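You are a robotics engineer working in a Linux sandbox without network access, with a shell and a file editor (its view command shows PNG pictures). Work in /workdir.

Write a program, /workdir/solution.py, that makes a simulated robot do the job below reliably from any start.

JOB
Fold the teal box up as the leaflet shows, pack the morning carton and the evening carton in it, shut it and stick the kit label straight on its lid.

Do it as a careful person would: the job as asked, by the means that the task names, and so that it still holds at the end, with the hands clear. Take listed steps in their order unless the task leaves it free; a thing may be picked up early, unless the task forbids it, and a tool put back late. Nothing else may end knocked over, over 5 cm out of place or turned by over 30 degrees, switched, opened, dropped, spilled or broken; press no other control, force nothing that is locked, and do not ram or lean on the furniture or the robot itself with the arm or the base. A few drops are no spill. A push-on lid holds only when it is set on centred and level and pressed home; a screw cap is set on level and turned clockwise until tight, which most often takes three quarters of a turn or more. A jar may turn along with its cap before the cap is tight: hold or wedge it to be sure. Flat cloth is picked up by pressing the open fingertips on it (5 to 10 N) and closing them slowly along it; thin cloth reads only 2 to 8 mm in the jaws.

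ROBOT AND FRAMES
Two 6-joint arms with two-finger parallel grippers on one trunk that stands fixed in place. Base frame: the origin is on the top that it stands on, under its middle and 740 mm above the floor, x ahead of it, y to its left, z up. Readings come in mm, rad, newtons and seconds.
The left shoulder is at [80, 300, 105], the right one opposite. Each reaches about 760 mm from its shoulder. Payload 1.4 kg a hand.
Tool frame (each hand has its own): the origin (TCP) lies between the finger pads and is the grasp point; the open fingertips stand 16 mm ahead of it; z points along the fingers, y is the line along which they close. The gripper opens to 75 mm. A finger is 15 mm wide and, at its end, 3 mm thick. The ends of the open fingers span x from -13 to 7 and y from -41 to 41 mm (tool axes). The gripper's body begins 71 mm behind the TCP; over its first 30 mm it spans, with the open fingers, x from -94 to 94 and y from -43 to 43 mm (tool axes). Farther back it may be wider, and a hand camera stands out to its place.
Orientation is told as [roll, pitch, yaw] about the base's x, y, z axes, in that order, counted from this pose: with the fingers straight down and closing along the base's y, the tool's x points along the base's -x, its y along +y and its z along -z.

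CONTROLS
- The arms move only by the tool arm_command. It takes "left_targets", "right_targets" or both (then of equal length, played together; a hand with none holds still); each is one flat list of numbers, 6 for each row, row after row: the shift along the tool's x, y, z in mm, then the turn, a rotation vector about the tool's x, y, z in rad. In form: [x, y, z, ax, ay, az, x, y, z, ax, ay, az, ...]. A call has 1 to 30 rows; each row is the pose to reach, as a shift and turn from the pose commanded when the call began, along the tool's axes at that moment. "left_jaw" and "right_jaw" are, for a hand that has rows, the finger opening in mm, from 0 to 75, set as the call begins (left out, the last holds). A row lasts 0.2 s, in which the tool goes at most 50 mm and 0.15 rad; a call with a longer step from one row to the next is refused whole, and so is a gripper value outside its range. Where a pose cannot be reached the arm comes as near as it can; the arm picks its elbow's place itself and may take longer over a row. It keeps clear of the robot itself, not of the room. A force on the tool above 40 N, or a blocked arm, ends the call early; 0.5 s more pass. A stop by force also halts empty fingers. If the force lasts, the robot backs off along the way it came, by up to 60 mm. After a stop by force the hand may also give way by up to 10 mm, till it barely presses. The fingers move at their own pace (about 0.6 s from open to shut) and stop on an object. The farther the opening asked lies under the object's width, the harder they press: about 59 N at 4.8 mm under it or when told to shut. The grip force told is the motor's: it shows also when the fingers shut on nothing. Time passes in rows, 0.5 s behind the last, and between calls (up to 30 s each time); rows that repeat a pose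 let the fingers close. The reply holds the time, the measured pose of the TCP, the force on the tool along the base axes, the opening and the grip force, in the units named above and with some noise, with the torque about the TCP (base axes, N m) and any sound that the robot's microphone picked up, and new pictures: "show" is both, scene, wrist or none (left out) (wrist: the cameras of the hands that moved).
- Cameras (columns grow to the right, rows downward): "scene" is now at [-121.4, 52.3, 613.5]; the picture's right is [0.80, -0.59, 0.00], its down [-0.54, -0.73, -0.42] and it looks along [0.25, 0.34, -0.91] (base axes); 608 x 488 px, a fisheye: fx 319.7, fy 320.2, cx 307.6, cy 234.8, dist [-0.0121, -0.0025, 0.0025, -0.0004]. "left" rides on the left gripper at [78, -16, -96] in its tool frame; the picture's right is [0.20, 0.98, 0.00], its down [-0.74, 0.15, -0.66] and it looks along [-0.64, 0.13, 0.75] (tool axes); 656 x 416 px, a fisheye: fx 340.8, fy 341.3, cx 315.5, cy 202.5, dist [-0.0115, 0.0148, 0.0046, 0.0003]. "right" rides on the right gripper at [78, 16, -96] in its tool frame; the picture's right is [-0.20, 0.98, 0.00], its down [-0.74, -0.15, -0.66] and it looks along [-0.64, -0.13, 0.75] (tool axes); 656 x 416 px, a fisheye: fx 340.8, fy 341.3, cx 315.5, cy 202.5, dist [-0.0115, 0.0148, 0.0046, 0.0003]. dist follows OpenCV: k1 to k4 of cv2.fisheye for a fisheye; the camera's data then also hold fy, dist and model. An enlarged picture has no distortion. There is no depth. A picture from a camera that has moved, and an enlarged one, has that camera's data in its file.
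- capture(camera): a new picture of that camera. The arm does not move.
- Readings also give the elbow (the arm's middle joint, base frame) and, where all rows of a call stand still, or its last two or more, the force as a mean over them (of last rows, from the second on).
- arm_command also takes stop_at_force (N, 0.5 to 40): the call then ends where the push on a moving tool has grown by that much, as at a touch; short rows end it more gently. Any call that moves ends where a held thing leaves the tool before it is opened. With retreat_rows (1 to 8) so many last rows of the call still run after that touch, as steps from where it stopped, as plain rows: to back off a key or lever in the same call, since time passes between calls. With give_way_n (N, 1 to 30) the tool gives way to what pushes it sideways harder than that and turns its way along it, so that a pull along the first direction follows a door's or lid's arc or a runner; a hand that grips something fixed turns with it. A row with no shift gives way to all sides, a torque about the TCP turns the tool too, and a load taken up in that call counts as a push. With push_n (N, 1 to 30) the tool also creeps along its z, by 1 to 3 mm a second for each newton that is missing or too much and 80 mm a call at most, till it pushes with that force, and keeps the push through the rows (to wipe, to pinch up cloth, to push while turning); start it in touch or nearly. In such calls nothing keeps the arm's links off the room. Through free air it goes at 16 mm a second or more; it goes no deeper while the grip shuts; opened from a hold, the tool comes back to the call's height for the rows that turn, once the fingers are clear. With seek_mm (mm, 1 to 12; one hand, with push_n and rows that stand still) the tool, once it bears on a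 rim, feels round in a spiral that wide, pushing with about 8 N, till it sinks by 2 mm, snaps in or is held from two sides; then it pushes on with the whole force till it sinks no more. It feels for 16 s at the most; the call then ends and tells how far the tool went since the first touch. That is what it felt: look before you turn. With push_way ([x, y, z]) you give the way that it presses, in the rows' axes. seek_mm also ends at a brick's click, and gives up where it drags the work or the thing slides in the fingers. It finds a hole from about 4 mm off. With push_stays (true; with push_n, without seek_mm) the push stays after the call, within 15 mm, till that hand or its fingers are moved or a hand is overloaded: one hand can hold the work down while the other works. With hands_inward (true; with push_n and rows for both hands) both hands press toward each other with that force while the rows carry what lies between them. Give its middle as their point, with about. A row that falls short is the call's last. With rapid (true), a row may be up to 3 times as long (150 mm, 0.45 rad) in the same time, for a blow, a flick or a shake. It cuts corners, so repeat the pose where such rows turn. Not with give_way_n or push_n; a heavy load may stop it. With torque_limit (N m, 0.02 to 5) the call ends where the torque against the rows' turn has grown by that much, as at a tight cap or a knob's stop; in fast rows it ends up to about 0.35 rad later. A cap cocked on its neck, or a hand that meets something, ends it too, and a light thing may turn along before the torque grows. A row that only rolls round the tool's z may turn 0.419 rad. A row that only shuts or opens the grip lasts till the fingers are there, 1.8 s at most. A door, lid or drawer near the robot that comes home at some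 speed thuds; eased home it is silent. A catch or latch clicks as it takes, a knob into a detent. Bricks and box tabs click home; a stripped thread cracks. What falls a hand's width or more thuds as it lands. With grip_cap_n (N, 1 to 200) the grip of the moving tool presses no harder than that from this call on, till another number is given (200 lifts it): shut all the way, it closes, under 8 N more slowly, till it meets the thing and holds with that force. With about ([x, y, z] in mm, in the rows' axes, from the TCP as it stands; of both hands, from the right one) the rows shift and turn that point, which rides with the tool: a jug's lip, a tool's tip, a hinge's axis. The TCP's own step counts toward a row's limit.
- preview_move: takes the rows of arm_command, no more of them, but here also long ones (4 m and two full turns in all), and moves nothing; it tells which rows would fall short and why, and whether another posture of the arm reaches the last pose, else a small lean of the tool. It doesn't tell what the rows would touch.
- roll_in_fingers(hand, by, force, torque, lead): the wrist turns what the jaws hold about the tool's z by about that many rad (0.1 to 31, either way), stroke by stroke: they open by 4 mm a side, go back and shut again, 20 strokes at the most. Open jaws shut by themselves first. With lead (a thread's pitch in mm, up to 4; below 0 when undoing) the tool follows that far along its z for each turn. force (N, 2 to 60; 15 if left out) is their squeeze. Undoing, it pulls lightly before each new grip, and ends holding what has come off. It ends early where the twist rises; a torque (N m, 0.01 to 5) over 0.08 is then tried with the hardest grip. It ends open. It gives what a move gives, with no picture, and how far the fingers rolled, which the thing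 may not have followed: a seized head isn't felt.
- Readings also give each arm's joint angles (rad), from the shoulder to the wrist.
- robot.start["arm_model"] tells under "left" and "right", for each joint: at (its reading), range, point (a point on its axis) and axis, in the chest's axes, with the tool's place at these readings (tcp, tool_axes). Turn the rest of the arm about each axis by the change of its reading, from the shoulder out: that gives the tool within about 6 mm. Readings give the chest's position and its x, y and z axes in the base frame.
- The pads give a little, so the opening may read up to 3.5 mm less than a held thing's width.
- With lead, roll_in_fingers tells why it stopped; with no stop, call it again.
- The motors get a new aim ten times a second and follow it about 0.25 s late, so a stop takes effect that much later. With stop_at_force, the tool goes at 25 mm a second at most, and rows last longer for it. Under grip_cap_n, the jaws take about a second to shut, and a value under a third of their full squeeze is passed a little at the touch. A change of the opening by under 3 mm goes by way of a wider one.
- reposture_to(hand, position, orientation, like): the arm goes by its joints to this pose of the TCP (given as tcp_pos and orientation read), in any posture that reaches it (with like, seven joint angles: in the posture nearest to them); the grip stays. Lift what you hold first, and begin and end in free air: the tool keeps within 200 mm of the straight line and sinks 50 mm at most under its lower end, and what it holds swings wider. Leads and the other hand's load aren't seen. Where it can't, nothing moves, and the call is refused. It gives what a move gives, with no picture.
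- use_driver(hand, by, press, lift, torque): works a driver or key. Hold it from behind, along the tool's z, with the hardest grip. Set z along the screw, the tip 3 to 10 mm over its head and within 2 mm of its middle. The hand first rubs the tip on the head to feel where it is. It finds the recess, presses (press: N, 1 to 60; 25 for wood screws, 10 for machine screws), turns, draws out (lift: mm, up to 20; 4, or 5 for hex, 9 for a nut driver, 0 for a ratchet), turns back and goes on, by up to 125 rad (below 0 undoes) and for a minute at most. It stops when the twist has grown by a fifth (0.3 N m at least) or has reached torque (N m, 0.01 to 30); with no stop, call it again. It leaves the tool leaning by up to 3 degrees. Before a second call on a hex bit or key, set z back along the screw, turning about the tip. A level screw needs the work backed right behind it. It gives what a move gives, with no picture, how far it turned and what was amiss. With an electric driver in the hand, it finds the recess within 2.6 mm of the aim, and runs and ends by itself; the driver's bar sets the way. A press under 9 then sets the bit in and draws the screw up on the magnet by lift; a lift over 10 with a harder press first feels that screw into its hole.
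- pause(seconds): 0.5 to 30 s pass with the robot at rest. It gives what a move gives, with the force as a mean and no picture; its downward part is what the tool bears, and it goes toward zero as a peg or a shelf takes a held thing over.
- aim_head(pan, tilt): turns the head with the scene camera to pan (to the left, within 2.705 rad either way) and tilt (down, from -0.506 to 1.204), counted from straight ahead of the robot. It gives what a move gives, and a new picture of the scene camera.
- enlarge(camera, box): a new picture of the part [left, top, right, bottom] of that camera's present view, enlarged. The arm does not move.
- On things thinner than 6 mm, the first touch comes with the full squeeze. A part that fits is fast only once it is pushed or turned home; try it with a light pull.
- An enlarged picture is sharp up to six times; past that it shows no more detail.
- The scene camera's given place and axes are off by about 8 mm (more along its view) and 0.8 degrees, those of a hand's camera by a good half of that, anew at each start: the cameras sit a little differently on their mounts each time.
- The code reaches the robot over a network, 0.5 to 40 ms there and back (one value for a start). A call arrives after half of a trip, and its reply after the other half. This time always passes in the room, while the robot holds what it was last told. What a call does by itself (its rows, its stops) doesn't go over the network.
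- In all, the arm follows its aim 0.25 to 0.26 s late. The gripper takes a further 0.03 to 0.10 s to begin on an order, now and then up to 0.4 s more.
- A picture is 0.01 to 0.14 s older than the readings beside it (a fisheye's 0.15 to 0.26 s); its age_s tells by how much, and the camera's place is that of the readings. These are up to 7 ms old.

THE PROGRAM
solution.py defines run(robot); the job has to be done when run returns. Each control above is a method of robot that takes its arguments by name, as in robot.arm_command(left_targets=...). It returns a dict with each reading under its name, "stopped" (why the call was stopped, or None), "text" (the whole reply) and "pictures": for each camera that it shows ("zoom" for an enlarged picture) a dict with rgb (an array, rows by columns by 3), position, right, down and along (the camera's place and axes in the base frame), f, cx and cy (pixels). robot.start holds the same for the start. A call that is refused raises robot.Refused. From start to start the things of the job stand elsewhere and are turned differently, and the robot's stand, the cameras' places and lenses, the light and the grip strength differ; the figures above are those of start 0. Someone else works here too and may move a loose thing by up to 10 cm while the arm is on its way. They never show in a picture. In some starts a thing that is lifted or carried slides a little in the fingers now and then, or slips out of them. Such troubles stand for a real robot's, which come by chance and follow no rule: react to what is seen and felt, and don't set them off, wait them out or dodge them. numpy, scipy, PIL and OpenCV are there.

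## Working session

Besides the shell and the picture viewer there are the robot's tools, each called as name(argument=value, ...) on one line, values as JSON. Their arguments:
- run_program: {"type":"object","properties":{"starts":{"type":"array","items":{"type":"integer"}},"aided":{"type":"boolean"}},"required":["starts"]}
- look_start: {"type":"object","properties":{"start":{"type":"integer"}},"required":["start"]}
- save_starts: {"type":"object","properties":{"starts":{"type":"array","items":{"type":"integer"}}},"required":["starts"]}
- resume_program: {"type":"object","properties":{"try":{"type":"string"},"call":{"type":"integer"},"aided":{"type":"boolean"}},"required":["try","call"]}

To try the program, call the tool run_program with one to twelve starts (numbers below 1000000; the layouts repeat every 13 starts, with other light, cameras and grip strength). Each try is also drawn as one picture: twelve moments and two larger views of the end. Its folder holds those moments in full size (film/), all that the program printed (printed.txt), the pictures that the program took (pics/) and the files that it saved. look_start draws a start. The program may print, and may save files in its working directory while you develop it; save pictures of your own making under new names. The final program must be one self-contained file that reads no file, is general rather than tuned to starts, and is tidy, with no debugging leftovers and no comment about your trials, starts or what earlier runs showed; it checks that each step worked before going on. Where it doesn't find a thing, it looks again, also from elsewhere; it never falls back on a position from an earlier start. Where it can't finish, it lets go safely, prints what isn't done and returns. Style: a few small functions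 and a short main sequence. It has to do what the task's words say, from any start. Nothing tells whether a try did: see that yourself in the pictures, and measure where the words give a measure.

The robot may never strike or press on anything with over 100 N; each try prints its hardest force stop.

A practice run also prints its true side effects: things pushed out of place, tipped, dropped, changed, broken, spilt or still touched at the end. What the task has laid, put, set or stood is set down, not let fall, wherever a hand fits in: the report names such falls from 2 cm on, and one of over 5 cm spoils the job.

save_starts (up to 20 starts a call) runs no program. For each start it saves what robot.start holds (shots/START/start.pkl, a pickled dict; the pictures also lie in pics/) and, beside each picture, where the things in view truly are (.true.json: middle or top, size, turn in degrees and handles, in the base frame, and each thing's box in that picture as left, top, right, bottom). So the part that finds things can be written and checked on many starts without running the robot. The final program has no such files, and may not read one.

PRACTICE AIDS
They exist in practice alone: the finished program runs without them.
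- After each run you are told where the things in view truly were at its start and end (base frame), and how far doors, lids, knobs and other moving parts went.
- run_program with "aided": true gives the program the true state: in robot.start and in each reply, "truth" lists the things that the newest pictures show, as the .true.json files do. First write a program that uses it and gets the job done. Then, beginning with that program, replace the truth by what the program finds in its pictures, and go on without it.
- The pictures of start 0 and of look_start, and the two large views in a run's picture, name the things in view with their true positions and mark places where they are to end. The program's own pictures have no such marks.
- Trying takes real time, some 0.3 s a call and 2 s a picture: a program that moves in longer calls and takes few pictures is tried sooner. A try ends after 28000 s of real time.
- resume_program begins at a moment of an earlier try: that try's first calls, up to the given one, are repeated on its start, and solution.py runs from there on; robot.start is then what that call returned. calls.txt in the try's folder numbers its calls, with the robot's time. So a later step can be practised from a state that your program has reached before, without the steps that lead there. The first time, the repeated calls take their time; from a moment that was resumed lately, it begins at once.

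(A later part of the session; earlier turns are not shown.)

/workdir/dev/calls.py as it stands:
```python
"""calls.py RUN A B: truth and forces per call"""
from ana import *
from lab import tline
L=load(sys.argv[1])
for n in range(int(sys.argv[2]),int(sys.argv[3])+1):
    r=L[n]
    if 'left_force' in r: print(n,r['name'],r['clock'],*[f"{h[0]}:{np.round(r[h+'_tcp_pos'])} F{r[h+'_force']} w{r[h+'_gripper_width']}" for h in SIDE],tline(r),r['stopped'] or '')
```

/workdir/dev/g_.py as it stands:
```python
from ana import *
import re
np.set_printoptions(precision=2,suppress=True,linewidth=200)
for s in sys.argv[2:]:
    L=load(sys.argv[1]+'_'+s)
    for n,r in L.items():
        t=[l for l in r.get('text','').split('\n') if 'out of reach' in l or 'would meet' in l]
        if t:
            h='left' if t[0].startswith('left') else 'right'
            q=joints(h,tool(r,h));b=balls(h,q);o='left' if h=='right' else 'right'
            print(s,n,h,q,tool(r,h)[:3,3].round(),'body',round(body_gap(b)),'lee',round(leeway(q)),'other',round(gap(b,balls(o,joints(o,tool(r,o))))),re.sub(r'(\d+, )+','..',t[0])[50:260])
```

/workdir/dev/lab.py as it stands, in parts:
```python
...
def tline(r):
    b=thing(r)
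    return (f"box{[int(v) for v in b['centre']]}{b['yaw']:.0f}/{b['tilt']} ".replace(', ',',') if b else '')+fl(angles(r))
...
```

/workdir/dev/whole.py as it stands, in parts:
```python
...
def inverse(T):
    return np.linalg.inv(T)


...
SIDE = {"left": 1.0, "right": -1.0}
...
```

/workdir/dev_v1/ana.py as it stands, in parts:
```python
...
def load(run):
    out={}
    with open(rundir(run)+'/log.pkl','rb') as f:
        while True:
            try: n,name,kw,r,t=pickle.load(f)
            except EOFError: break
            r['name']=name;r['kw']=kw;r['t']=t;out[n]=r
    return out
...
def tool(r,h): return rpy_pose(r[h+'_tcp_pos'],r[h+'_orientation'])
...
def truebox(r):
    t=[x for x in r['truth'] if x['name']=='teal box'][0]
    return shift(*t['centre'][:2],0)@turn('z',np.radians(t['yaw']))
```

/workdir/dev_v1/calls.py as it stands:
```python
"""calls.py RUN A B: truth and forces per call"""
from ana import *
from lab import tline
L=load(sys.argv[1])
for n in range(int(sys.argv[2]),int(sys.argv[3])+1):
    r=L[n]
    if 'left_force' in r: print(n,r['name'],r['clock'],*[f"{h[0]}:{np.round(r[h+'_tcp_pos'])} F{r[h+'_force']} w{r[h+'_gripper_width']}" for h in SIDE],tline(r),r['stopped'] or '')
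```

```bash
cd /workdir/dev; cat > tr.sh <<'E'
#!/bin/sh
for d in /workdir/runs/$1_start*; do echo "-- ${d##*start}"; awk '/^TROUBLE/{t=$0; getline; print $1, substr(t,9)}' $d/out.txt | sed -e 's/stopped in row//' -e 's/the force on the tool passed its limit/F/' -e 's/(the readings.*measured one//' -e 's/; the commanded pose is now the measured one//' -e "s/'//g" | cut -c1-130 | head -${2:-9}; done
E
sh tr.sh 076
```

```text
-- 26
[396] the left hand is stuck [fold_wing, fold_flap, follow]
[487] the tuck flap has not gone in [shut_lid]
[511] the tuck flap has not gone in [shut_lid]
[535] the tuck flap has not gone in [shut_lid]
[559] the tuck flap has not gone in [shut_lid]
[583] the tuck flap has not gone in [shut_lid]
-- 28
[284] a pose was out of reach [raise_side, take_hold, grip_front, move]
[306] a pose was out of reach [raise_side, take_hold, grip_front, move]
[368] the left side catches on the ears [close_first_side, roll_over]
[399] the left side catches on the ears [close_first_side, roll_over]
[436] the left sides walls are not between the fingers [close_first_side, seat_tab]
[494] the left outer panel springs back []
[529] the left outer panel springs back []
-- 29
[120] the left hand is blocked [lay_out, push_blank, move]
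[396] a pose was out of reach [pack, move]
[407] a pose was out of reach [pack, move]
[418] a pose was out of reach [pack, move]
[431] a pose was out of reach [pack, move]
-- 30
[388] a pose was out of reach [pack, move]
[401] a pose was out of reach [pack, move]
[414] a pose was out of reach [pack, move]
[427] a pose was out of reach [pack, move]
-- 31
[306] the back wall does not stand upright [close_first_side, prop_walls]
[408] the left hand is blocked [close_second_side, roll_over, move]
[421] the box does not look as it should []
[424] the box does not look as it should []
[427] the box does not look as it should []
[430] the box does not look as it should []
[433] the box does not look as it should []
-- 32
[92] a pose was out of reach [lay_out, push_blank, travel]
[335] the right hand is blocked [close_second_side, roll_over, move]
[348] the box does not look as it should []
[351] the box does not look as it should []
[354] the box does not look as it should []
[357] the box does not look as it should []
[360] the box does not look as it should []
-- 33
[282] the right hand is blocked [close_first_side, roll_over, move]
[291] the box does not look as it should []
[294] the box does not look as it should []
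[297] the box does not look as it should []
[300] the box does not look as it should []
[303] the box does not look as it should []
[306] the box does not look as it should []
-- 34
[279]  7 (right hand): F at 40 N  [lay_out, push_blank, move]
[475] a pose was out of reach [make_room, move_box, slide, move]
[481] a pose was out of reach [make_room, move_box, slide, take_hold, park, park, travel, release]
[487] a pose was out of reach [make_room, move_box, slide, take_hold, park, park, travel, release]
[493] a pose was out of reach [make_room, move_box, slide, take_hold, park, park, travel, release]
[499] a pose was out of reach [make_room, move_box, slide, take_hold, park, park, travel, release]
[505] a pose was out of reach [make_room, move_box, slide, take_hold, park, park, travel, release]
-- 35
[294] a pose was out of reach [raise_side, take_hold, grip_front, move]
[366] the left hand finds nothing to bear on [close_first_side, seat_tab, land]
[425] the left outer panel springs back []
[470] the left outer panel springs back []
[502] the left sides walls are not between the fingers [close_first_side, seat_tab]
[538] the left outer panel springs back []
[573] the left outer panel springs back []
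-- 36
[431] the tuck flap has not gone in [shut_lid]
[455] the tuck flap has not gone in [shut_lid]
[463] a pose was out of reach [shut_lid, draw_lid, travel]
[490] the tuck flap has not gone in [shut_lid]
[514] the tuck flap has not gone in [shut_lid]
[538] the tuck flap has not gone in [shut_lid]
-- 37
[436] the left hand is stuck [fold_wing, fold_flap, follow]
[516] the tuck flap has not gone in [shut_lid]
[535] the left hand is stuck [shut_lid, draw_lid, follow]
-- 38
[319]  13 (right hand): F at 40 N  [close_first_side, seat_tab, move]
[519] the tuck flap has not gone in [shut_lid]
[543] the tuck flap has not gone in [shut_lid]
[549] the left hand is blocked [fold_tuck, take_hold, grip_side, move]
[552] the tuck flap has not gone in [shut_lid]
[553] the tuck flap has not gone in [shut_lid]
[562] the box does not look as it should [locate]
```

```bash
cd /workdir/dev; for s in 31 32 33; do grep -B9 -A2 "TROUBLE the .* hand is blocked" /workdir/runs/076_start$s/out.txt | grep -v "===" | cut -c1-210; echo; done; python3 calls.py 76_31 405 409 | cut -c1-220
```

```text
[391] located q0.89 B(275.0 12.1 -92.5) err(-0.1 -1.1 -0.8) B90/90 
[395] down l:(187.5 -26.4 35.1) e(1.6 -0.4 -1.9) F(-1.1 -0.1 0.2) w0.0 r:(87.6 10.8 25.0) e(2.6 -1.2 -1.0) F(-0.2 1.1 -6.6) w8.6  box[271,15,2]-91/0 B90 F84 lI8 lO17 lT9
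[397] up l:(87.2 -24.3 105.2) e(-1.0 1.7 -0.3) F(-0.6 -0.4 0.6) w0.0  box[271,15,2]-91/0 lI6 lO87 lT6
[400] located q0.88 B(275.4 8.6 -92.0) err(0.4 -0.6 -0.3) B90/90 lO47/87 
[401] >> close_second_side left -3  
[401] better left 14 [ 260.    12.6 -105.2]  
[402] slid [ 260.    12.6 -105.2] r:(82.0 11.9 26.0) e(0.4 1.2 -0.0) F(0.1 0.2 -7.4) w8.6  box[258,19,2]-105/0 B90 F84
[403] located q0.94 B(262.2 13.8 -105.4) err(-0.4 -1.1 0.2) B90/90 
TROUBLE the left hand is blocked ['close_second_side', 'roll_over', 'move']
[408] then l:(109.7 -10.7 51.2) e(42.5 -2.7 3.9) F(-9.9 3.8 -11.2) w46.7 r:(86.3 10.5 26.1) e(3.1 1.2 0.1) F(-0.4 0.5 -7.8) w8.6  box[258,17,2]-105/0 lI2 lO44 lT56
[413] while letting go: stopped in row 4 (right hand): the arm was blocked; the commanded pose is now the measured one   <413:stopped in row 4 (right hand): the arm was blocked; the commanded pose is now the me

[318] located q0.80 B(270.2 -55.1 -78.4) err(0.6 -1.3 1.0) B87/86 lO90/90 
[320] >> raise_side right 15  
[324] down r:(187.3 -26.3 36.2) e(1.4 -0.3 -0.8) F(-0.9 0.1 0.4) w0.1 l:(84.9 11.1 25.2) e(-0.1 -0.9 -0.8) F(0.2 0.3 -5.2) w8.6  box[262,-58,3]-80/1 B86 F85 lI86 lT95 rI8 rO18 rT8
[326] up r:(89.1 -25.3 107.5) e(0.9 0.7 2.0) F(-1.2 0.1 -1.1) w0.1  box[261,-57,2]-80/0 lI86 lT95 rI6 rO86 rT6
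[329] located q0.79 B(269.9 -55.4 -78.8) err(-0.0 -1.5 0.5) B86/86 rO47/86 
[330] >> close_second_side right 12  
TROUBLE the right hand is blocked ['close_second_side', 'roll_over', 'move']
[335] then l:(90.2 11.9 25.6) e(4.8 0.3 -0.4) F(-0.5 0.7 -8.1) w8.6 r:(107.6 -8.0 50.3) e(40.4 0.0 3.0) F(-10.2 2.8 -9.6) w46.9  box[261,-53,1]-80/0 lI86 lT95 rI2 rO41 rT54
[340] while letting go: stopped in row 4 (left hand): the arm was blocked; the commanded pose is now the measured one   <340:stopped in row 4 (left hand): the arm was blocked; the commanded pose is now the meas

[257] located q0.95 B(256.3 106.0 -104.8) err(0.3 -0.5 -0.4) B68/68 
[261] located q0.92 B(263.3 104.3 -107.4) err(0.7 -0.4 0.1) B68/68 F57/57 
[266] gripped r:(59.1 -55.9 39.2) e(-2.9 -4.9 7.3) F(-0.6 0.4 -9.7) w2.7  box[257,119,2]-104/0 B69 F91 rBE86 rFE87 rO45
[267] located q0.96 B(259.9 108.6 -107.2) err(0.8 -0.9 -0.7) B69/69 
[269] located q0.97 B(259.9 108.6 -107.2) err(0.8 -1.0 -0.7) B69/69 
[271] landed 1.5 l:(65.0 26.0 55.8) e(-2.2 -2.4 1.4) F(-0.7 0.3 -4.2) w0.0  box[257,119,2]-104/0 B69 F89 rBE86 rFE86 rO45
[272] wedged l:(67.7 8.8 49.9) e(0.6 4.1 7.6) F(-1.0 -0.0 -12.7) w0.0  box[257,120,2]-104/0 B87 F89 lBE86 lFE85 rBE86 rFE86 rO45
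[273] located q0.95 B(260.2 109.1 -107.1) err(1.2 -0.5 -0.6) B87/87 
[277] located q0.91 B(260.6 109.5 -107.1) err(0.7 -0.3 -0.6) B87/87 
TROUBLE the right hand is blocked ['close_first_side', 'roll_over', 'move']
[282] then l:(67.1 8.4 49.8) e(1.1 4.0 7.5) F(-2.0 0.5 -13.2) w0.0 r:(109.4 -6.9 52.6) e(42.2 1.1 5.3) F(-9.4 1.4 -9.5) w46.5  box[257,120,2]-104/0 lBE85 lFE85 rBE87 rFE85 rI3 rO42 rT49
[289] poor fit 0.00  

405 arm_command 969.2 l:[255. 123. 118.] F[0.0, 3.5, -1.8] w0.0 r:[234. -65.  32.] F[0.1, -1.5, 8.8] w8.6 box[258,19,2]-105/0 lI3 lT4 
406 arm_command 971.8 l:[263.  83.  99.] F[2.1, 0.8, 3.1] w0.0 r:[234. -65.  32.] F[0.7, -2.5, 9.7] w8.6 box[258,19,2]-105/0 lI13 lT47 
407 arm_command 974.1 l:[272. 129.  64.] F[0.4, 6.8, 9.7] w60.8 r:[234. -65.  32.] F[0.5, -2.9, 9.1] w8.6 box[258,19,2]-105/0 lI2 lO42 lT48 
408 arm_command 975.6 l:[272. 130.  64.] F[0.5, 9.3, 11.6] w46.7 r:[233. -67.  32.] F[-0.2, -3.1, 9.1] w8.6 box[258,17,2]-105/0 lI2 lO44 lT56 
409 arm_command 977.4 l:[273. 128.  62.] F[-0.1, 4.2, 3.3] w60.1 r:[233. -67.  32.] F[0.0, -2.9, 9.8] w8.6 box[258,17,2]-105/0 lI2 lO40 lT47 
```

```bash
cd /workdir/dev; cat > r_.py <<'E'
from ana import *
from lab import tline
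np.set_printoptions(precision=0,suppress=True,linewidth=200)
for run in sys.argv[1:]:
    L=load(run)
    for n,r in L.items():
        for h in SIDE:
            if r['kw'].get(h+'_jaw')==46 and L[n-1]['kw'].get(h+'_jaw')==60:
                s=''
                for m in (n-2,n-1,n):
                    T=inverse(truebox(L[m]))@tool(L[m],h)
                    ang={t['name'].split()[-2]:t for t in L[m]['truth'] if f'{h} ' in t['name'] and ('wall' in t['name'])}
                    s+=f" {T[:3,3]*[-SIDE[h],1,1]} "+' '.join(x for x in tline(L[m]).split() if x[0]==h[0] and x[1] in 'OTI')+' |'
                print(run,n,h[0],len(L[n-1]['kw'][h+'_targets'])//6,round(L[n-1]['clock']-L[n-2]['clock'],1),s)
E
python3 r_.py 76_26 76_28 76_29 76_30 76_31 76_32 76_33 76_35 76_36 76_37 76_38
```

```text
76_26 290 r 9 2.3  [ 55. -16. 104.] rI13 rT47 | [ 70. -16.  68.] rI11 rO86 | [ 69. -15.  68.] rI9 rT92 |
76_26 325 l 9 2.4  [ 56. -13. 100.] lI13 lT47 | [ 71. -13.  65.] lI11 | [ 70. -13.  64.] lI9 lT94 |
76_28 368 l 9 2.3  [66. -5. 98.] lI13 lT50 | [72. -3. 80.] lI10 lT67 | [78. -4. 78.] lI10 lT70 |
76_28 399 l 9 2.5  [61. -3. 98.] lI6 lO82 lT69 | [82. -3. 77.] lI7 lO56 lT103 | [82. -5. 77.] lI6 lO61 lT102 |
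76_28 430 l 9 2.3  [54. -1. 97.] lT58 | [83. -2. 56.] lO34 lT50 | [67. -1. 60.] lO40 lT50 |
76_29 305 r 9 2.4  [ 60. -10. 103.] rI13 rT45 | [74. -9. 64.] rI11 rO86 rT94 | [71. -9. 64.] rI9 rT96 |
76_29 358 l 9 2.3  [ 58. -11. 100.] lI13 lT48 | [ 74. -12.  64.] lI12 lO86 | [ 71. -13.  63.] lI12 lT92 |
76_30 321 l 9 2.3  [ 65. -11.  99.] lI13 lT45 | [ 76. -10.  62.] lI11 | [ 76. -12.  61.] lI10 lT94 |
76_30 361 r 9 2.3  [ 52. -11. 103.] rI13 rT48 | [ 68. -11.  70.] rI16 rO84 rT87 | [ 66. -11.  68.] rI16 |
76_31 368 r 9 2.3  [ 60. -13. 101.] rI13 rT44 | [ 71. -13.  67.] rI11 rT87 | [ 71. -14.  64.] rI9 rT93 |
76_31 408 l 9 2.3  [ 64. -12.  99.] lI13 lT47 | [110. -15.  64.] lI2 lO42 lT48 | [113. -15.  64.] lI2 lO44 lT56 |
76_32 302 l 9 2.3  [ 60.  -9. 104.] lI13 lT46 | [ 70. -10.  68.] lI11 lO86 | [ 71. -11.  66.] lI9 lT95 |
76_32 335 r 9 2.3  [ 69. -15.  93.] rI13 rT46 | [113. -17.  57.] rI2 rO39 rT48 | [117. -18.  57.] rI2 rO41 rT54 |
76_33 282 r 9 2.3  [ 45. -33. 107.] rI13 rT47 | [ 94. -33.  71.] rI3 rO42 rT46 | [ 99. -33.  69.] rI3 rO42 rT49 |
76_35 355 l 9 2.3  [ 56. -21. 104.] lI13 lT50 | [102. -21.  72.] lO43 lT51 | [107. -21.  71.] lO44 lT53 |
76_36 266 r 9 2.4  [ 57. -17. 103.] rI13 rT45 | [ 66. -19.  68.] rI11 rO87 | [ 68. -20.  67.] rI10 rT93 |
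76_36 301 l 9 2.3  [ 64. -13.  98.] lI13 lT45 | [ 75. -13.  62.] lI11 lO86 | [ 74. -14.  60.] lI10 lT95 |
76_37 315 l 9 2.3  [ 46. -16. 110.] lI13 lT47 | [ 59. -17.  74.] lI11 lO86 lT92 | [ 58. -18.  72.] lI9 lT96 |
76_37 355 r 9 2.3  [ 55. -15. 103.] rI13 rT48 | [ 70. -15.  67.] rI16 rO85 | [ 67. -15.  66.] rI15 rT92 |
76_38 315 r 9 2.3  [ 48. -21. 109.] rI13 rT46 | [ 58. -23.  74.] rI11 | [ 58. -22.  72.] rI9 rT95 |
76_38 350 l 9 2.3  [ 52. -11. 105.] lI13 lT47 | [ 67. -12.  70.] lI15 lO85 lT87 | [ 65. -12.  69.] lI16 |
```

```bash
cd /workdir/dev; for s in 26 37 38; do grep -A14 "rim held" /workdir/runs/076_start$s/out.txt | grep -E "follow|eased|drawn" | awk 'NR%10!=1 && NR%10!=2 && NR%10!=3' | head -$([ $s = 37 ] && echo 22 || echo 7) | sed -e 's/box\[[^ ]* //' -e 's/ [lr][IT][0-9]*//g' -e 's/follow//' -e 's/\. */ /g;' | cut -c1-150; echo; done; grep -A14 "rim held" /workdir/runs/075_start1/out.txt | grep -E "follow|eased|drawn" | tail -7| sed -e 's/box\[[^ ]* //' -e 's/ [lr][IT][0-9]*//g' | cut -c1-170
```

```text
[476]  [90 77 70 16 2 1 ] [-1 8  2 2 6] r:(-4 0 -59 5 69 2) e(-7 6 -2 8 2 8) F(1 0 1 1 -0 5) w0 0  F86 lW91 lid70 rW88 tuck83
[478] eased r:(-5 4 -28 9 146 8) e(-0 4 0 6 -3 1) F(0 6 -0 6 1 4) w0 0  B88 F86 lW91 lid41 rW88 tuck57
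[479]  [89 45 79 29 1 0 ] [ 0 1 -1 5 -1 1] r:(-4 4 -42 7 122 1) e(0 7 0 8 2 2) F(-0 4 0 7 -1 1) w0 0  F86 lW91 lid49 rW88 tuck67
[480]  [ 90 47 107 29 3 0 ] [-0 2  3 4  2 5] r:(-4 1 -41 7 103 5) e(0 9 -2 7 -0 4) F(-0 9 3 6 -2 6) w0 0  F86 lW91 lid58 rW88 tuck86
[481]  [ 90 57 110 29 3 0 ] [-0 1 -1 5 -1 ] r:(-4 2 -41 2 90 7) e(1 0 -1 0 0 5) F(-0 6 3 3 -1 7) w0 0  F86 lW91 lid66 rW88 tuck94
[482]  [ 90 69 114 29 3 1 ] [ 2 3 -1 -2 3] r:(-6 4 -43 5 72 8) e(-1 1 -0 3 3 3) F(-0 7 3 5 -1 4) w0 0  F86 lW91 lid64 rW88 tuck103
[484] drawn r:(-4 3 -74 7 73 5) e(0 8 -0 5 -3 3) F(0 2 0 1 -0 3) w0 0  F86 lW91 lid41 tuck61

[505]  [90 77 70 16 2 1 ] [1 5 4 2 1 7] l:(-6 7 -62 6 71 0) e(-7 8 -10 0 -0 2) F(0 2 4 5 -4 1) w0 2  F84 lW89 lid78 rW92 tuck66
[507] eased l:(-5 3 -28 0 150 1) e(-0 2 1 5 0 2) F(0 5 -1 2 1 6) w0 2  B89 F84 lW89 lid47 rW92 tuck54
[508]  [89 45 79 29 1 0 ] [2 4 6 2 3] l:(-7 4 -49 9 117 8) e(-2 3 -6 4 -2 1) F(-0 0 1 9 -1 5) w0 2  F84 lW89 lid53 rW92 tuck62
[509]  [ 90 47 107 29 3 0 ] [-1 3 -3 4 -1 4] l:(-4 2 -33 8 105 8) e(-1 6 -2 3 -1 5) F(0 3 2 2 -0 5) w0 2  F84 lW89 lid63 rW92 tuck75
[510]  [ 90 57 110 29 3 0 ] [-1 3 -4 7 -2 5] l:(-2 2 -38 6 93 4) e(1 7 0 8 3 7) F(-0 5 3 4 -1 6) w0 2  F84 lW89 lid70 rW92 tuck74
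[511]  [ 90 69 114 29 3 1 ] [-1 2 -6 9 -4 4] l:(-1 6 -38 5 76 7) e(3 6 7 2 9 3) F(-0 9 3 9 -2 9) w0 2  F84 lW89 lid80 rW92 tuck67
[513] drawn l:(-4 8 -73 4 77 4) e(0 3 0 9 0 6) F(-0 0 -0 5 0 1) w0 2  B84 F84 lid48 rW92 tuck54
[529]  [90 77 70 16 2 1 ] [ 1 8 -0 7 -1 8] l:(-6 7 -57 6 74 5) e(-3 1 -4 8 -0 1) F(0 4 2 4 -1 6) w0 2  F84 lW89 lid83 rW92 tuck60
[531] eased l:(-5 7 -28 5 149 3) e(-0 6 1 0 -0 5) F(0 4 -1 0 1 2) w0 2  B84 F84 lW89 lid50 rW92 tuck54
[532]  [89 45 79 29 1 0 ] [2 9 4 1 0 8] l:(-8 9 -47 0 118 0) e(-3 9 -3 5 -1 9) F(0 7 0 4 -0 1) w0 2  F84 lW89 lid57 rW92 tuck64
[533]  [ 90 47 107 29 3 0 ] [-0 7  2 5  2 2] l:(-5 8 -39 2 101 2) e(-3 6 -5 8 -4 5) F(0 0 3 8 -2 4) w0 2  F84 lW89 lid62 rW92 tuck84
[534]  [ 90 57 110 29 3 0 ] [-1 6 -4 9 -2 3] l:(-3 1 -37 6 91 5) e(-0 3 -1 6 -0 2) F(0 2 2 9 -0 4) w0 2  F84 lW89 lid67 rW92 tuck84
[535]  [ 90 69 114 29 3 1 ] [  2 8 -13 3 -12 5] l:(-3 6 -34 2 87 9) e(0 7 8 3 18 1) F(-0 7 7 0 -7 2) w0 2  F84 lW89 lid69 rW92 tuck84
TROUBLE the left hand is stuck ['shut_lid', 'draw_lid', '']
[550]  [90 77 70 16 2 1 ] [ 1 4 -1 6 -2 1] l:(-6 5 -56 1 74 5) e(-2 0 -1 0 0 8) F(0 5 1 4 -1 3) w0 2  F84 lW89 lid83 rW92 tuck58
[552] eased l:(-5 6 -28 8 148 4) e(-0 6 0 7 -1 5) F(0 4 -1 1 1 7) w0 2  B84 F84 lW89 lid51 rW92 tuck54
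[553]  [89 45 79 29 1 0 ] [2 4 3 5 0 8] l:(-7 5 -47 0 119 3) e(-2 4 -3 6 -0 6) F(-0 2 1 8 -2 4) w0 2  F84 lW89 lid56 rW92 tuck64
[554]  [ 90 47 107 29 3 0 ] [1 9 5 5 2 4] l:(-8 7 -42 0 100 6) e(-6 0 -7 9 -5 2) F(0 4 3 7 -1 8) w0 2  F84 lW89 lid60 rW92 tuck92
[555]  [ 90 57 110 29 3 0 ] [-0 1 -3 4 -2 3] l:(-4 6 -39 2 91 6) e(-3 8 -3 2 -0 3) F(0 8 2 9 -0 2) w0 2  F84 lW89 lid66 rW92 tuck88
[556]  [ 90 69 114 29 3 1 ] [ 0 5 -2 8 -2 5] l:(-5 5 -40 9 72 3) e(-4 5 0 0 2 3) F(0 2 4 0 -3 2) w0 2  F84 lW89 lid76 rW92 tuck91
[558] drawn l:(-8 7 -73 6 76 3) e(-3 7 0 7 -0 6) F(0 8 -0 6 0 4) w0 2  B84 F84 lid76 rW92 tuck90

[508]  [90 77 70 16 2 1 ] [-1 3  2 9  3 ] r:(-3 9 -60 9 69 6) e(-4 3 -2 3 2 1) F(0 1 1 6 -1 7) w0 0  F83 lW95 lid73 rW93 tuck76
[510] eased r:(-4 7 -29 6 149 5) e(0 4 -0 1 -0 4) F(-0 5 0 5 -0 6) w0 0  B90 F83 lW95 lid42 rW92 tuck57
[511]  [89 45 79 29 1 0 ] [-2 1  3 3 5] r:(-2 9 -46 7 116 4) e(2 2 -3 2 -3 5) F(-0 4 1 5 -1 3) w0 0  F83 lW95 lid49 rW92 tuck71
[512]  [ 90 47 107 29 3 0 ] [-1 3 -0 6  0 5] r:(-3 1 -37 7 104 9) e(4 0 -3 2 -3 5) F(-0 8 3 1 -1 1) w0 0  F83 lW95 lid59 rW92 tuck89
[513]  [ 90 57 110 29 3 0 ] [-1 3 -2 3 -0 7] r:(-2 6 -40 7 90 5) e(5 8 -1 2 -2 2) F(-1 2 3 0 -0 5) w0 0  F83 lW95 lid66 rW92 tuck95
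[514]  [ 90 69 114 29 3 1 ] [ 1 7 -2 3 -2 8] r:(-6 1 -41 7 72 7) e(3 6 1 7 0 3) F(-0 9 2 9 -0 9) w0 0  F83 lW95 lid73 rW92 tuck102
[516] drawn r:(-7 0 -73 1 77 6) e(-2 0 1 2 0 8) F(0 9 -0 9 0 9) w0 0  F83 lW95 lid43 rW92 tuck60

[513] follow [90. 70. 70. 16.  2.  0.] [0.1 2.2 1.5] l:(-5.7 -58.0 84.1) e(-8.1 -1.0 5.5) F(2.1 0.1 0.1) w0.2  F83 lW94 lid67 rW94 tuck74
[515] eased l:(-5.0 -27.4 149.3) e(0.1 -1.0 -3.4) F(0.4 -0.2 0.5) w0.2  B89 F84 lW94 lid39 rW94 tuck55
[516] follow [89. 43. 81. 29.  1.  0.] [-1.4  0.1  1. ] l:(-2.8 -41.9 122.9) e(2.2 -0.9 0.2) F(-0.2 0.9 -1.2) w0.2  F84 lW94 lid47 rW94 tuck71
[517] follow [ 90.  46. 110.  29.   3.   0.] [-0.5  1.1  1.1] l:(-2.8 -38.3 106.9) e(3.7 -2.9 0.1) F(-1.7 4.2 -3.0) w0.2  F84 lW94 lid59 rW94 tuck84
[518] follow [ 90.  57. 110.  29.   3.   0.] [-1.  -2.  -0.7] l:(-2.7 -41.5 90.5) e(4.2 -0.4 0.2) F(-1.2 3.3 -1.7) w0.2  F84 lW94 lid68 rW94 tuck92
[519] follow [ 90.  71. 110.  29.   3.   1.] [ 0.7 -0.2 -0.6] l:(-4.6 -46.4 67.9) e(3.4 0.1 0.6) F(-2.0 4.2 -3.1) w0.2  F84 lW94 lid80 rW94 tuck90
[521] drawn l:(-4.6 -75.2 75.5) e(0.4 -0.9 -1.4) F(-0.3 0.4 -0.3) w0.2  F84 lW94 lid80 rW94 tuck90
```

```bash
cd /workdir; sed -n 1,45p dev/box.py
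```

```text
from kin import *

# ---- The box: its x points to its right side, its y to the lid; folds are angles in degrees ----

CARD, LID_TOP = 3.0, 60.0
# Panels of the flat blank: parent, direction from the crease, distance of the crease, corners counter-clockwise.
# The middle panels give their right half alone. The base's angle is the whole box's tilt about its back edge.
MIDDLE_PANELS = {
    "base": (None, (0, 1), 51.5, [(88.2, -51.5), (88.2, 51.5)]),
    "front": ("base", (0, -1), 51.5, [(85, -110.3), (85, -51.5)]),
    "back": ("base", (0, 1), 51.5, [(85, 51.5), (85, 110.5)]),
    "lid": ("back", (0, 1), 110.5, [(76.6, 110.5), (76.6, 210)]),
    "tuck": ("lid", (0, 1), 210, [(72.8, 210), (72.8, 242.5), (71.2, 250), (66.8, 256.4), (60.4, 260.7), (52.8, 262.3)]),
}
SIDE_PANELS = {
    "outer": ("base", 88.2, [(88.2, -53), (147.3, -53), (147.3, 53), (88.2, 53)]),
    "top": ("outer", 147.3, [(147.3, -49), (154.1, -48.6), (154.1, 48.6), (147.3, 49)]),
    "inner": ("top", 154.1, [(154.1, -48.6), (210.5, -45.7), (210.5, 45.7), (154.1, 48.6)]),
    "front ear": ("front", 85, [(85, -108), (107, -106.7), (131.1, -92.5), (131.1, -58.5), (127.5, -54.8), (85, -54.8)]),
    "back ear": ("back", 85, [(85, 54.8), (127.5, 54.8), (131.1, 58.5), (131.1, 92.5), (107, 106.7), (85, 108)]),
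    "wing": ("lid", 76.6, [(76.6, 112.5), (84, 113.3), (92, 117), (102, 124), (111, 133), (120, 144), (127, 155.3),
                           (127, 186), (76.6, 203.5)]),
}


def list_panels():
    panels = {name: (parent, way, at, half + [(-x, y) for x, y in half[::-1]])
              for name, (parent, way, at, half) in MIDDLE_PANELS.items()}
    for side, s in (("right", 1), ("left", -1)):
        for name, (parent, at, corners) in SIDE_PANELS.items():
            parent = f"{side} {parent}" if parent in SIDE_PANELS else parent
            panels[f"{side} {name}"] = (parent, (s, 0), at, [(s * x, y) for x, y in corners[::s]])
    return panels


def list_rims(step=5.0):
    """Points along all panels' edges: the panel's number, the point and the edge's direction, which corners lack."""
    rims = []
    for number, (*_, corners) in enumerate(PANELS.values()):
        ring = np.c_[corners, np.zeros(len(corners))]
        for a, b in zip(ring, np.roll(ring, -1, 0)):
            n = max(1, int(length(b - a) / step))
            rims += [(number, a + t * (b - a), unit(b - a) * (t > 0)) for t in np.r_[0, (np.arange(n) + 0.5) / n]]
    return [np.array(column) for column in zip(*rims)]
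```

```bash
cd /workdir; grep -n -A32 "def shut_lid\|def draw_lid\|def close_lid" dev_v1/lid.py | cut -c1-170 | head -60; sed -n 52,82p dev/box.py; grep -B3 -A1 "TROUBLE the left hand is stuck \['fold_wing" runs/076_start{26,37}/out.txt | cut -d- -f2- | cut -c1-190
```

```text
54:def shut_lid(arm, holder):
55-    """One open finger bends the tuck flap under and draws the lid down by it, then the other one takes the lid over."""
56-    folds, lag = arm.rig.folds, np.zeros(3)
57-    front, rear = (5.8, 22.5, 16), (5.8, -22.5, 16)
58-
59-    def on_tuck(back, lid, tuck, force=0, pull=0, shifted=(0, 0, 0)):
60-        flap = panel_frames({"back": back, "lid": lid, "tuck": tuck})["tuck"]
61-        return arm.at(carry(flap, (0, 248, 0)) + shifted, (35, 30, 90), front, flap[:3, :3] @ (0, pull, force))
62-
63-    def on_lid(height, lean, force):
64-        return arm.at((0, -8, height), (35, lean, 90), rear, -force * Z)
65-
66-    holder.travel(on_rim(holder, 30), jaw=1)
67-    holder.move(on_rim(holder, 8), on_rim(holder), on_rim(holder, force=12), step=6)
68-    note(arm.rig, "holding", holder, point=(3, -2, 16))  # dev
69-    start = [folds["back"], folds.get("lid", 0), folds["tuck"], 0.5, 0]
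70-    bent = [90, start[1] + 8, 105, 2.6, 0.8]
71-    arm.travel(on_tuck(*start[:3], shifted=25 * Z), jaw=45)
72-    folds.update(back=90, lid=bent[1], tuck=105)  # dev
73-    arm.move(*[on_tuck(*state) for state in np.linspace(start, bent, 10)], step=10)
74-    note(arm.rig, "bent", arm, point=front)  # dev
75-    lag = arm.lag(on_tuck(*bent))
76-    for states in np.array_split(np.linspace(bent, [90, 70, 114, 2.4, 1], 16), 4):
77-        folds.update(lid=states[-1, 1], tuck=states[-1, 2])  # dev
78-        arm.move(*[on_tuck(*state, lag) for state in states])
79-        behind = arm.lag(on_tuck(*states[-1]))
80-        lag = np.clip(lag + behind, -10, 10)
81-        note(arm.rig, f"drawn {states[-1, 1]:.0f} {behind}", arm, point=front)  # dev
82-        check(np.linalg.norm(behind) < 16, "the lid sticks")
83-    zoom(arm.rig)  # dev
84-    folds.update(lid=90, tuck=90)
85-    arm.move(on_lid(84, 26, 1), on_lid(63, -3, 3), on_lid(62, -3, 5), step=5)
86-    note(arm.rig, "shut", arm, point=rear)  # dev


PANELS = list_panels()
BLANK = draw_blank()
RIM_PANEL, RIM_POINT, RIM_WAY = list_rims()
RIM_CORNER = ~RIM_WAY.any(1)
CREASES = np.array([shift(dx * at, dy * at, CARD / 2) @ turn("z", np.arctan2(-dx, dy)) for _, (dx, dy), at, _ in PANELS.values()])


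def panel_at(points):
    x, y, _ = np.moveaxis(np.clip(np.round(points) + 300, 0, 599).astype(int), -1, 0)
    return BLANK[y, x]


def list_spots(step=22):
    """Points all over the blank and along its edges, with their panels' numbers."""
    points = np.transpose(grid(range(-220, 221, step), range(-121, 270, step), [0]))
    points = points[panel_at(points) < 255]
    return np.r_[panel_at(points), RIM_PANEL[::4]], np.r_[points, RIM_POINT[::4]]


def panel_frames(folds):
    """Where each panel's flat coordinates have gone."""
    frames, bends = {}, CREASES @ turn("x", np.radians([folds.get(name, 0) for name in PANELS])) @ inverse(CREASES)
    for name, bend in zip(PANELS, bends):
        frames[name] = frames.get(PANELS[name][0], SAME) @ bend
    return frames


def folded(folds, panels=RIM_PANEL, points=RIM_POINT):
    return carry(np.array(list(panel_frames(folds).values()))[panels], points)
[394] follow 43.0 [-0.   1.4  1.1] l:(108.7 40.1 101.7) e(0.2 -1.6 -1.1) F(-1.3 -0.5 0.7) w0.1  box[282,114,3]-99/1 lI86 lT94 lW25 rI87 rT94
[395] follow 101.0 [ -9.3 -11.9  -3.3] l:(85.9 37.2 108.4) e(10.3 10.9 2.5) F(-4.3 -0.3 -1.3) w0.1  box[282,113,3]-99/1 F90 lI86 lT94 lW58 rI86 rT94
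[396] follow 158.0 [-26.6 -18.3   0.3] l:(75.2 60.3 104.7) e(39.6 24.8 4.3) F(-10.5 4.8 -5.3) w0.1  box[286,110,5]-101/3 lI86 lT94 lW102 lid-4 rI86 rT94
runs/076_start26/out.txt:TROUBLE the left hand is stuck ['fold_wing', 'fold_flap', 'follow']
[396] then l:(75.2 60.3 104.7) e(39.6 24.8 4.3) F(-10.5 4.8 -5.3) w0.1 r:(88.5 -1.7 31.8) e(3.5 1.6 5.8) F(-0.8 1.1 -9.4) w8.6  box[286,110,5]-101/3 lI86 lT94 lW102 lid-4 rI86 rT94
-
[432] located q0.89 B(273.2 -95.1 -116.9) err(1.5 0.6 -0.8) B87/87 
[435] follow 43.0 [-0.3  2.5  2.5] l:(107.2 32.9 98.2) e(-1.2 -1.6 -3.7) F(-0.7 -1.7 0.2) w0.0  box[282,-96,2]-117/1 F86 lW28 rT93
[436] follow 101.0 [-10.9 -12.8  -2.6] l:(87.5 30.8 105.5) e(12.3 10.6 0.3) F(-4.7 0.2 -0.8) w0.0  box[282,-96,3]-117/1 F86 lW58 rT93
runs/076_start37/out.txt:TROUBLE the left hand is stuck ['fold_wing', 'fold_flap', 'follow']
[436] then l:(87.5 30.8 105.5) e(12.3 10.6 0.3) F(-4.7 0.2 -0.8) w0.0 r:(84.1 -2.8 28.6) e(-2.0 2.1 2.6) F(0.1 2.2 -11.4) w8.6  box[282,-96,3]-117/1 F86 lW58 rT93
```

```bash
cd /workdir; for f in runs/07[56]_start*/out.txt; do awk '/>> fold_wing/{w=1} /===/{w=0} w&&/follow/{s=""; for(i=1;i<=NF;i++) if($i~/^[lr]W|^lid/) s=s" "$i; match($0,/[lr]:\(.*\) w/); t=substr($0,RSTART,RLENGTH-2); gsub(/\.[0-9]/,"",t); printf "%s%s | ", t, s; if($3=="158.0") print ""}' $f; done | cut -c1-200
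```

```text
l:(109 35 99) e(0 -2 -3) F(-2 -1 -0) lW35 | l:(77 25 104) e(3 2 -1) F(-4 1 -2) lW87 | l:(44 42 103) e(4 5 -0) F(-0 0 0) lW162 lid-3 | 
r:(108 34 103) e(-0 -1 1) F(-3 -0 -2) lW95 rW33 | r:(78 24 104) e(1 3 2) F(-1 -0 0) lW94 rW88 | r:(45 41 100) e(3 6 0) F(0 -1 1) lid-3 rW163 | 
l:(107 32 99) e(-0 -0 -2) F(-0 -1 0) lW29 | l:(79 21 105) e(4 4 1) F(-4 1 -1) lW88 | l:(44 35 102) e(4 4 1) F(0 -0 2) lW164 lid-3 | 
r:(111 31 100) e(2 2 -0) F(-8 0 -4) lW96 rW36 | r:(75 10 97) e(2 2 -3) F(0 -1 2) rW100 | r:(47 33 99) e(6 4 -4) F(0 -0 1) lid-2 rW158 | 
l:(109 33 100) e(1 -1 -1) F(-3 -0 -1) lW28 | l:(78 22 102) e(3 4 -1) F(-2 -0 -0) lW91 | l:(44 38 100) e(4 5 -2) F(0 -1 1) lW167 lid-3 | 
r:(110 31 101) e(2 1 -0) F(-5 0 -2) lW98 rW34 | r:(74 12 99) e(0 1 -2) F(-0 -1 1) rW96 | r:(47 34 99) e(5 3 -3) F(0 -1 2) lid-2 rW158 | 
l:(108 38 101) e(-0 -0 -1) F(-0 -1 0) lW24 | l:(78 25 106) e(3 2 1) F(-2 -0 0) lW85 lid2 | l:(48 42 100) e(6 4 -0) F(-2 1 -0) lW163 lid-3 | 
 | r:(108 27 100) e(3 0 -1) F(-7 1 -3) lW94 rW46 | r:(73 17 101) e(2 2 -2) F(-0 -1 2) lW94 rW100 | r:(46 37 101) e(5 5 -1) F(-1 0 -0) lW94 lid-2 rW155 | 
l:(108 32 101) e(-0 -0 0) F(-1 -1 -0) lW28 | l:(78 19 105) e(2 3 3) F(-2 0 -0) lW87 | l:(46 34 96) e(4 3 -2) F(-0 0 0) lW164 lid-3 | 
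r:(110 31 100) e(2 1 -0) F(-5 -0 -2) lW95 rW36 | r:(75 13 99) e(1 2 -1) F(-0 -0 1) rW97 | r:(46 33 100) e(5 4 -1) F(-2 1 -0) lid-2 rW155 | 
l:(109 36 100) e(0 -2 -1) F(-3 0 -1) lW30 | l:(80 27 108) e(5 4 2) F(-5 2 -2) lW89 | l:(44 39 100) e(4 3 -0) F(-1 0 0) lW164 lid-2 | 
r:(109 34 99) e(1 -0 -2) F(-0 -1 0) lW96 rW33 | r:(77 21 100) e(2 4 -4) F(0 -2 2) lW95 rW92 | r:(45 37 99) e(6 3 -4) F(-1 0 0) lid-2 rW158 | 
l:(108 40 101) e(0 -1 -1) F(-1 -0 0) lW25 | l:(85 37 108) e(10 10 2) F(-4 -0 -1) lW58 | l:(75 60 104) e(39 24 4) F(-10 4 -5) lW102 lid-4 | 
 | l:(82 11 101) e(-4 -3 0) F(-0 -0 0) lW85 | l:(69 22 102) e(3 2 2) F(-3 1 -1) lW113 | l:(45 33 100) e(4 5 1) F(-2 2 -1) lW158 lid-2 | 
r:(108 32 99) e(-0 3 -1) F(0 -2 1) lW92 rW37 | r:(74 11 100) e(0 2 -0) F(-2 0 -0) rW98 | r:(47 35 99) e(4 5 -1) F(0 -0 2) lid-2 rW158 | 
l:(106 34 99) e(-1 -2 -2) F(-0 -1 0) lW29 | l:(82 28 106) e(6 5 1) F(-3 0 -1) lW80 | l:(45 41 102) e(7 8 1) F(-1 0 0) lW167 lid-3 | 
r:(111 33 99) e(2 2 -1) F(-5 -0 -2) lW93 rW40 | r:(74 14 99) e(1 3 -2) F(0 -1 2) rW102 | r:(48 36 100) e(7 5 -3) F(-3 2 -1) lid-2 rW156 | 
l:(107 32 98) e(-1 -1 -3) F(-0 -1 0) lW28 | l:(87 30 105) e(12 10 0) F(-4 0 -0) lW58 |  | l:(99 15 98) e(0 -0 -0) F(-1 -1 0) lW62 | l:(72 13 99) e(4 3 -0) F(-2 -0 0) lW108 | l:(45 30 101) e(5 6 0) F(-
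r:(110 28 101) e(1 1 1) F(-9 1 -5) lW86 rW32 | r:(76 9 96) e(1 0 -2) F(-1 -0 0) rW96 | r:(48 31 98) e(6 3 -4) F(-1 0 0) lid-2 rW158 | 
l:(107 34 100) e(-0 -2 -1) F(-0 -1 1) lW30 | l:(79 27 106) e(3 4 1) F(-2 -0 0) lW82 | l:(45 39 98) e(4 4 -2) F(-0 -0 1) lW165 lid-3 | 
r:(111 32 97) e(3 -0 -4) F(-3 -0 -0) lW95 rW34 | r:(75 20 102) e(2 3 -3) F(0 -1 2) lW95 rW99 | r:(45 36 100) e(5 4 -3) F(-0 -0 1) lid-2 rW159 | 
```

```bash
cd /workdir/dev; python3 g_.py 76 28 29 30 32 34 35 36 | awk '{k=$1" "$3; if(c[k]++<2) print}' | cut -c1-190; grep -E "grasp|>> pack|hand sees" /workdir/runs/076_start{29,30}/out.txt | cut -d_ -f2 | cut -c1-90 | head -24
```

```text
28 284 right [ 1.25 -0.84  2.66  0.71  1.68  0.37] [ 117. -130.   57.] body 0 lee 74 other 344 arm can: row 4 (row 4: the arm would meet the robot's body; short by 5.0 mm and 0.035 rad)
28 306 right [ 1.25 -0.78  2.65  0.65  1.61  0.3 ] [ 115. -115.   58.] body 3 lee 77 other 331 arm can: row 5 (row 5: the arm would meet the robot's body; short by 12.0 mm and 0.07 rad)
29 396 left [1.45 0.57 1.35 1.1  1.43 1.52] [  45. -144.   68.] body 33 lee 76 other 57 rm can: row 2 (row 2: the arm would meet the robot's body; short by 9.0 mm and 0.0 rad)
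29 407 left [1.47 0.57 1.33 1.11 1.58 1.53] [  61. -144.   66.] body 33 lee 72 other 50 rm can: row 3 (row 3: the arm would meet the robot's body; short by 12.0 mm and 0.0 rad)
30 388 right [ 1.82  0.87  0.87  1.27  1.83 -1.93] [ 12. 222.  71.] body 7 lee 2 other 6 arm can: row 3 (row 3: the arm would meet the robot's body; short by 7.0 mm and 0.0 rad)
30 401 right [ 1.82  0.88  0.81  1.31  1.83 -1.91] [ 10. 224.  83.] body 16 lee 1 other 7 arm can: row 2 (row 2: the arm would meet the robot's body; short by 9.0 mm and 0.017 rad)
32 92 right [1.07 0.1  2.2  0.74 1.01 1.61] [89. 14. 58.] body 47 lee 85 other 216 arm can: row 16 (row 16: the arm would meet the robot's body; short by 7.0 mm and 0.017 rad)
34 475 right [ 0.2  -0.73  2.6   0.97  1.07 -0.92] [ 189. -223.   53.] body -1 lee 87 other 438 arm can: row 12 (row 12: the arm would meet the robot's body; short by 10.0 mm and 0.035 rad)
34 476 right [ 0.22 -0.73  2.61  0.96  1.07 -0.9 ] [ 185. -222.   51.] body -4 lee 85 other 436 arm can: row 5 (row 5: the arm would meet the robot's body; short by 15.0 mm and 0.087 rad)
35 294 right [ 1.27 -0.82  2.66  0.75  1.74  0.4 ] [ 121. -141.   50.] body -2 lee 74 other 348 arm can: row 4 (row 4: the arm would meet the robot's body; short by 6.0 mm and 0.035 rad)
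36 463 left [1.24 0.61 0.9  1.31 2.24 0.42] [288. -90. 180.] body 155 lee 42 other 22 rm can: row 19 (row 19: the arm would meet the other arm; short by 28.0 mm and 0.052 rad)
start29/out.txt:[377] >> pack right 9  
start29/out.txt:[377] grasp 25 right  
start29/out.txt:[380] hand sees morning 70.82 [-1. -1.  1.]  
start29/out.txt:[392] >> pack right 4  
start29/out.txt:[392] grasp 8 left  
start29/out.txt:[395] hand sees evening 70.87 [0. 1. 0.]  
start29/out.txt:[403] >> pack right 4  
start29/out.txt:[403] grasp 9 left  
start29/out.txt:[406] hand sees evening 70.80 [ 0.  2. -1.]  
start29/out.txt:[414] >> pack right 4  
start29/out.txt:[414] grasp 9 left  
start29/out.txt:[417] hand sees evening 70.79 [ 0.  2. -1.]  
start29/out.txt:[427] >> pack right 4  
start29/out.txt:[427] grasp 9 left  
start29/out.txt:[430] hand sees evening 70.76 [-1.  2. -1.]  
start30/out.txt:[380] >> pack right 2  
start30/out.txt:[380] grasp 4 right  
start30/out.txt:[384] hand sees morning 70.66 [-23.  -56.8  12. ]  
start30/out.txt:[384] grasp -7 right  
start30/out.txt:[387] hand sees morning 70.79 [ 1. -2.  1.]  
start30/out.txt:[396] >> pack right -7  
start30/out.txt:[396] grasp -7 right  
start30/out.txt:[400] hand sees morning 70.79 [-3. -3. -0.]  
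start30/out.txt:[409] >> pack right -7  
```

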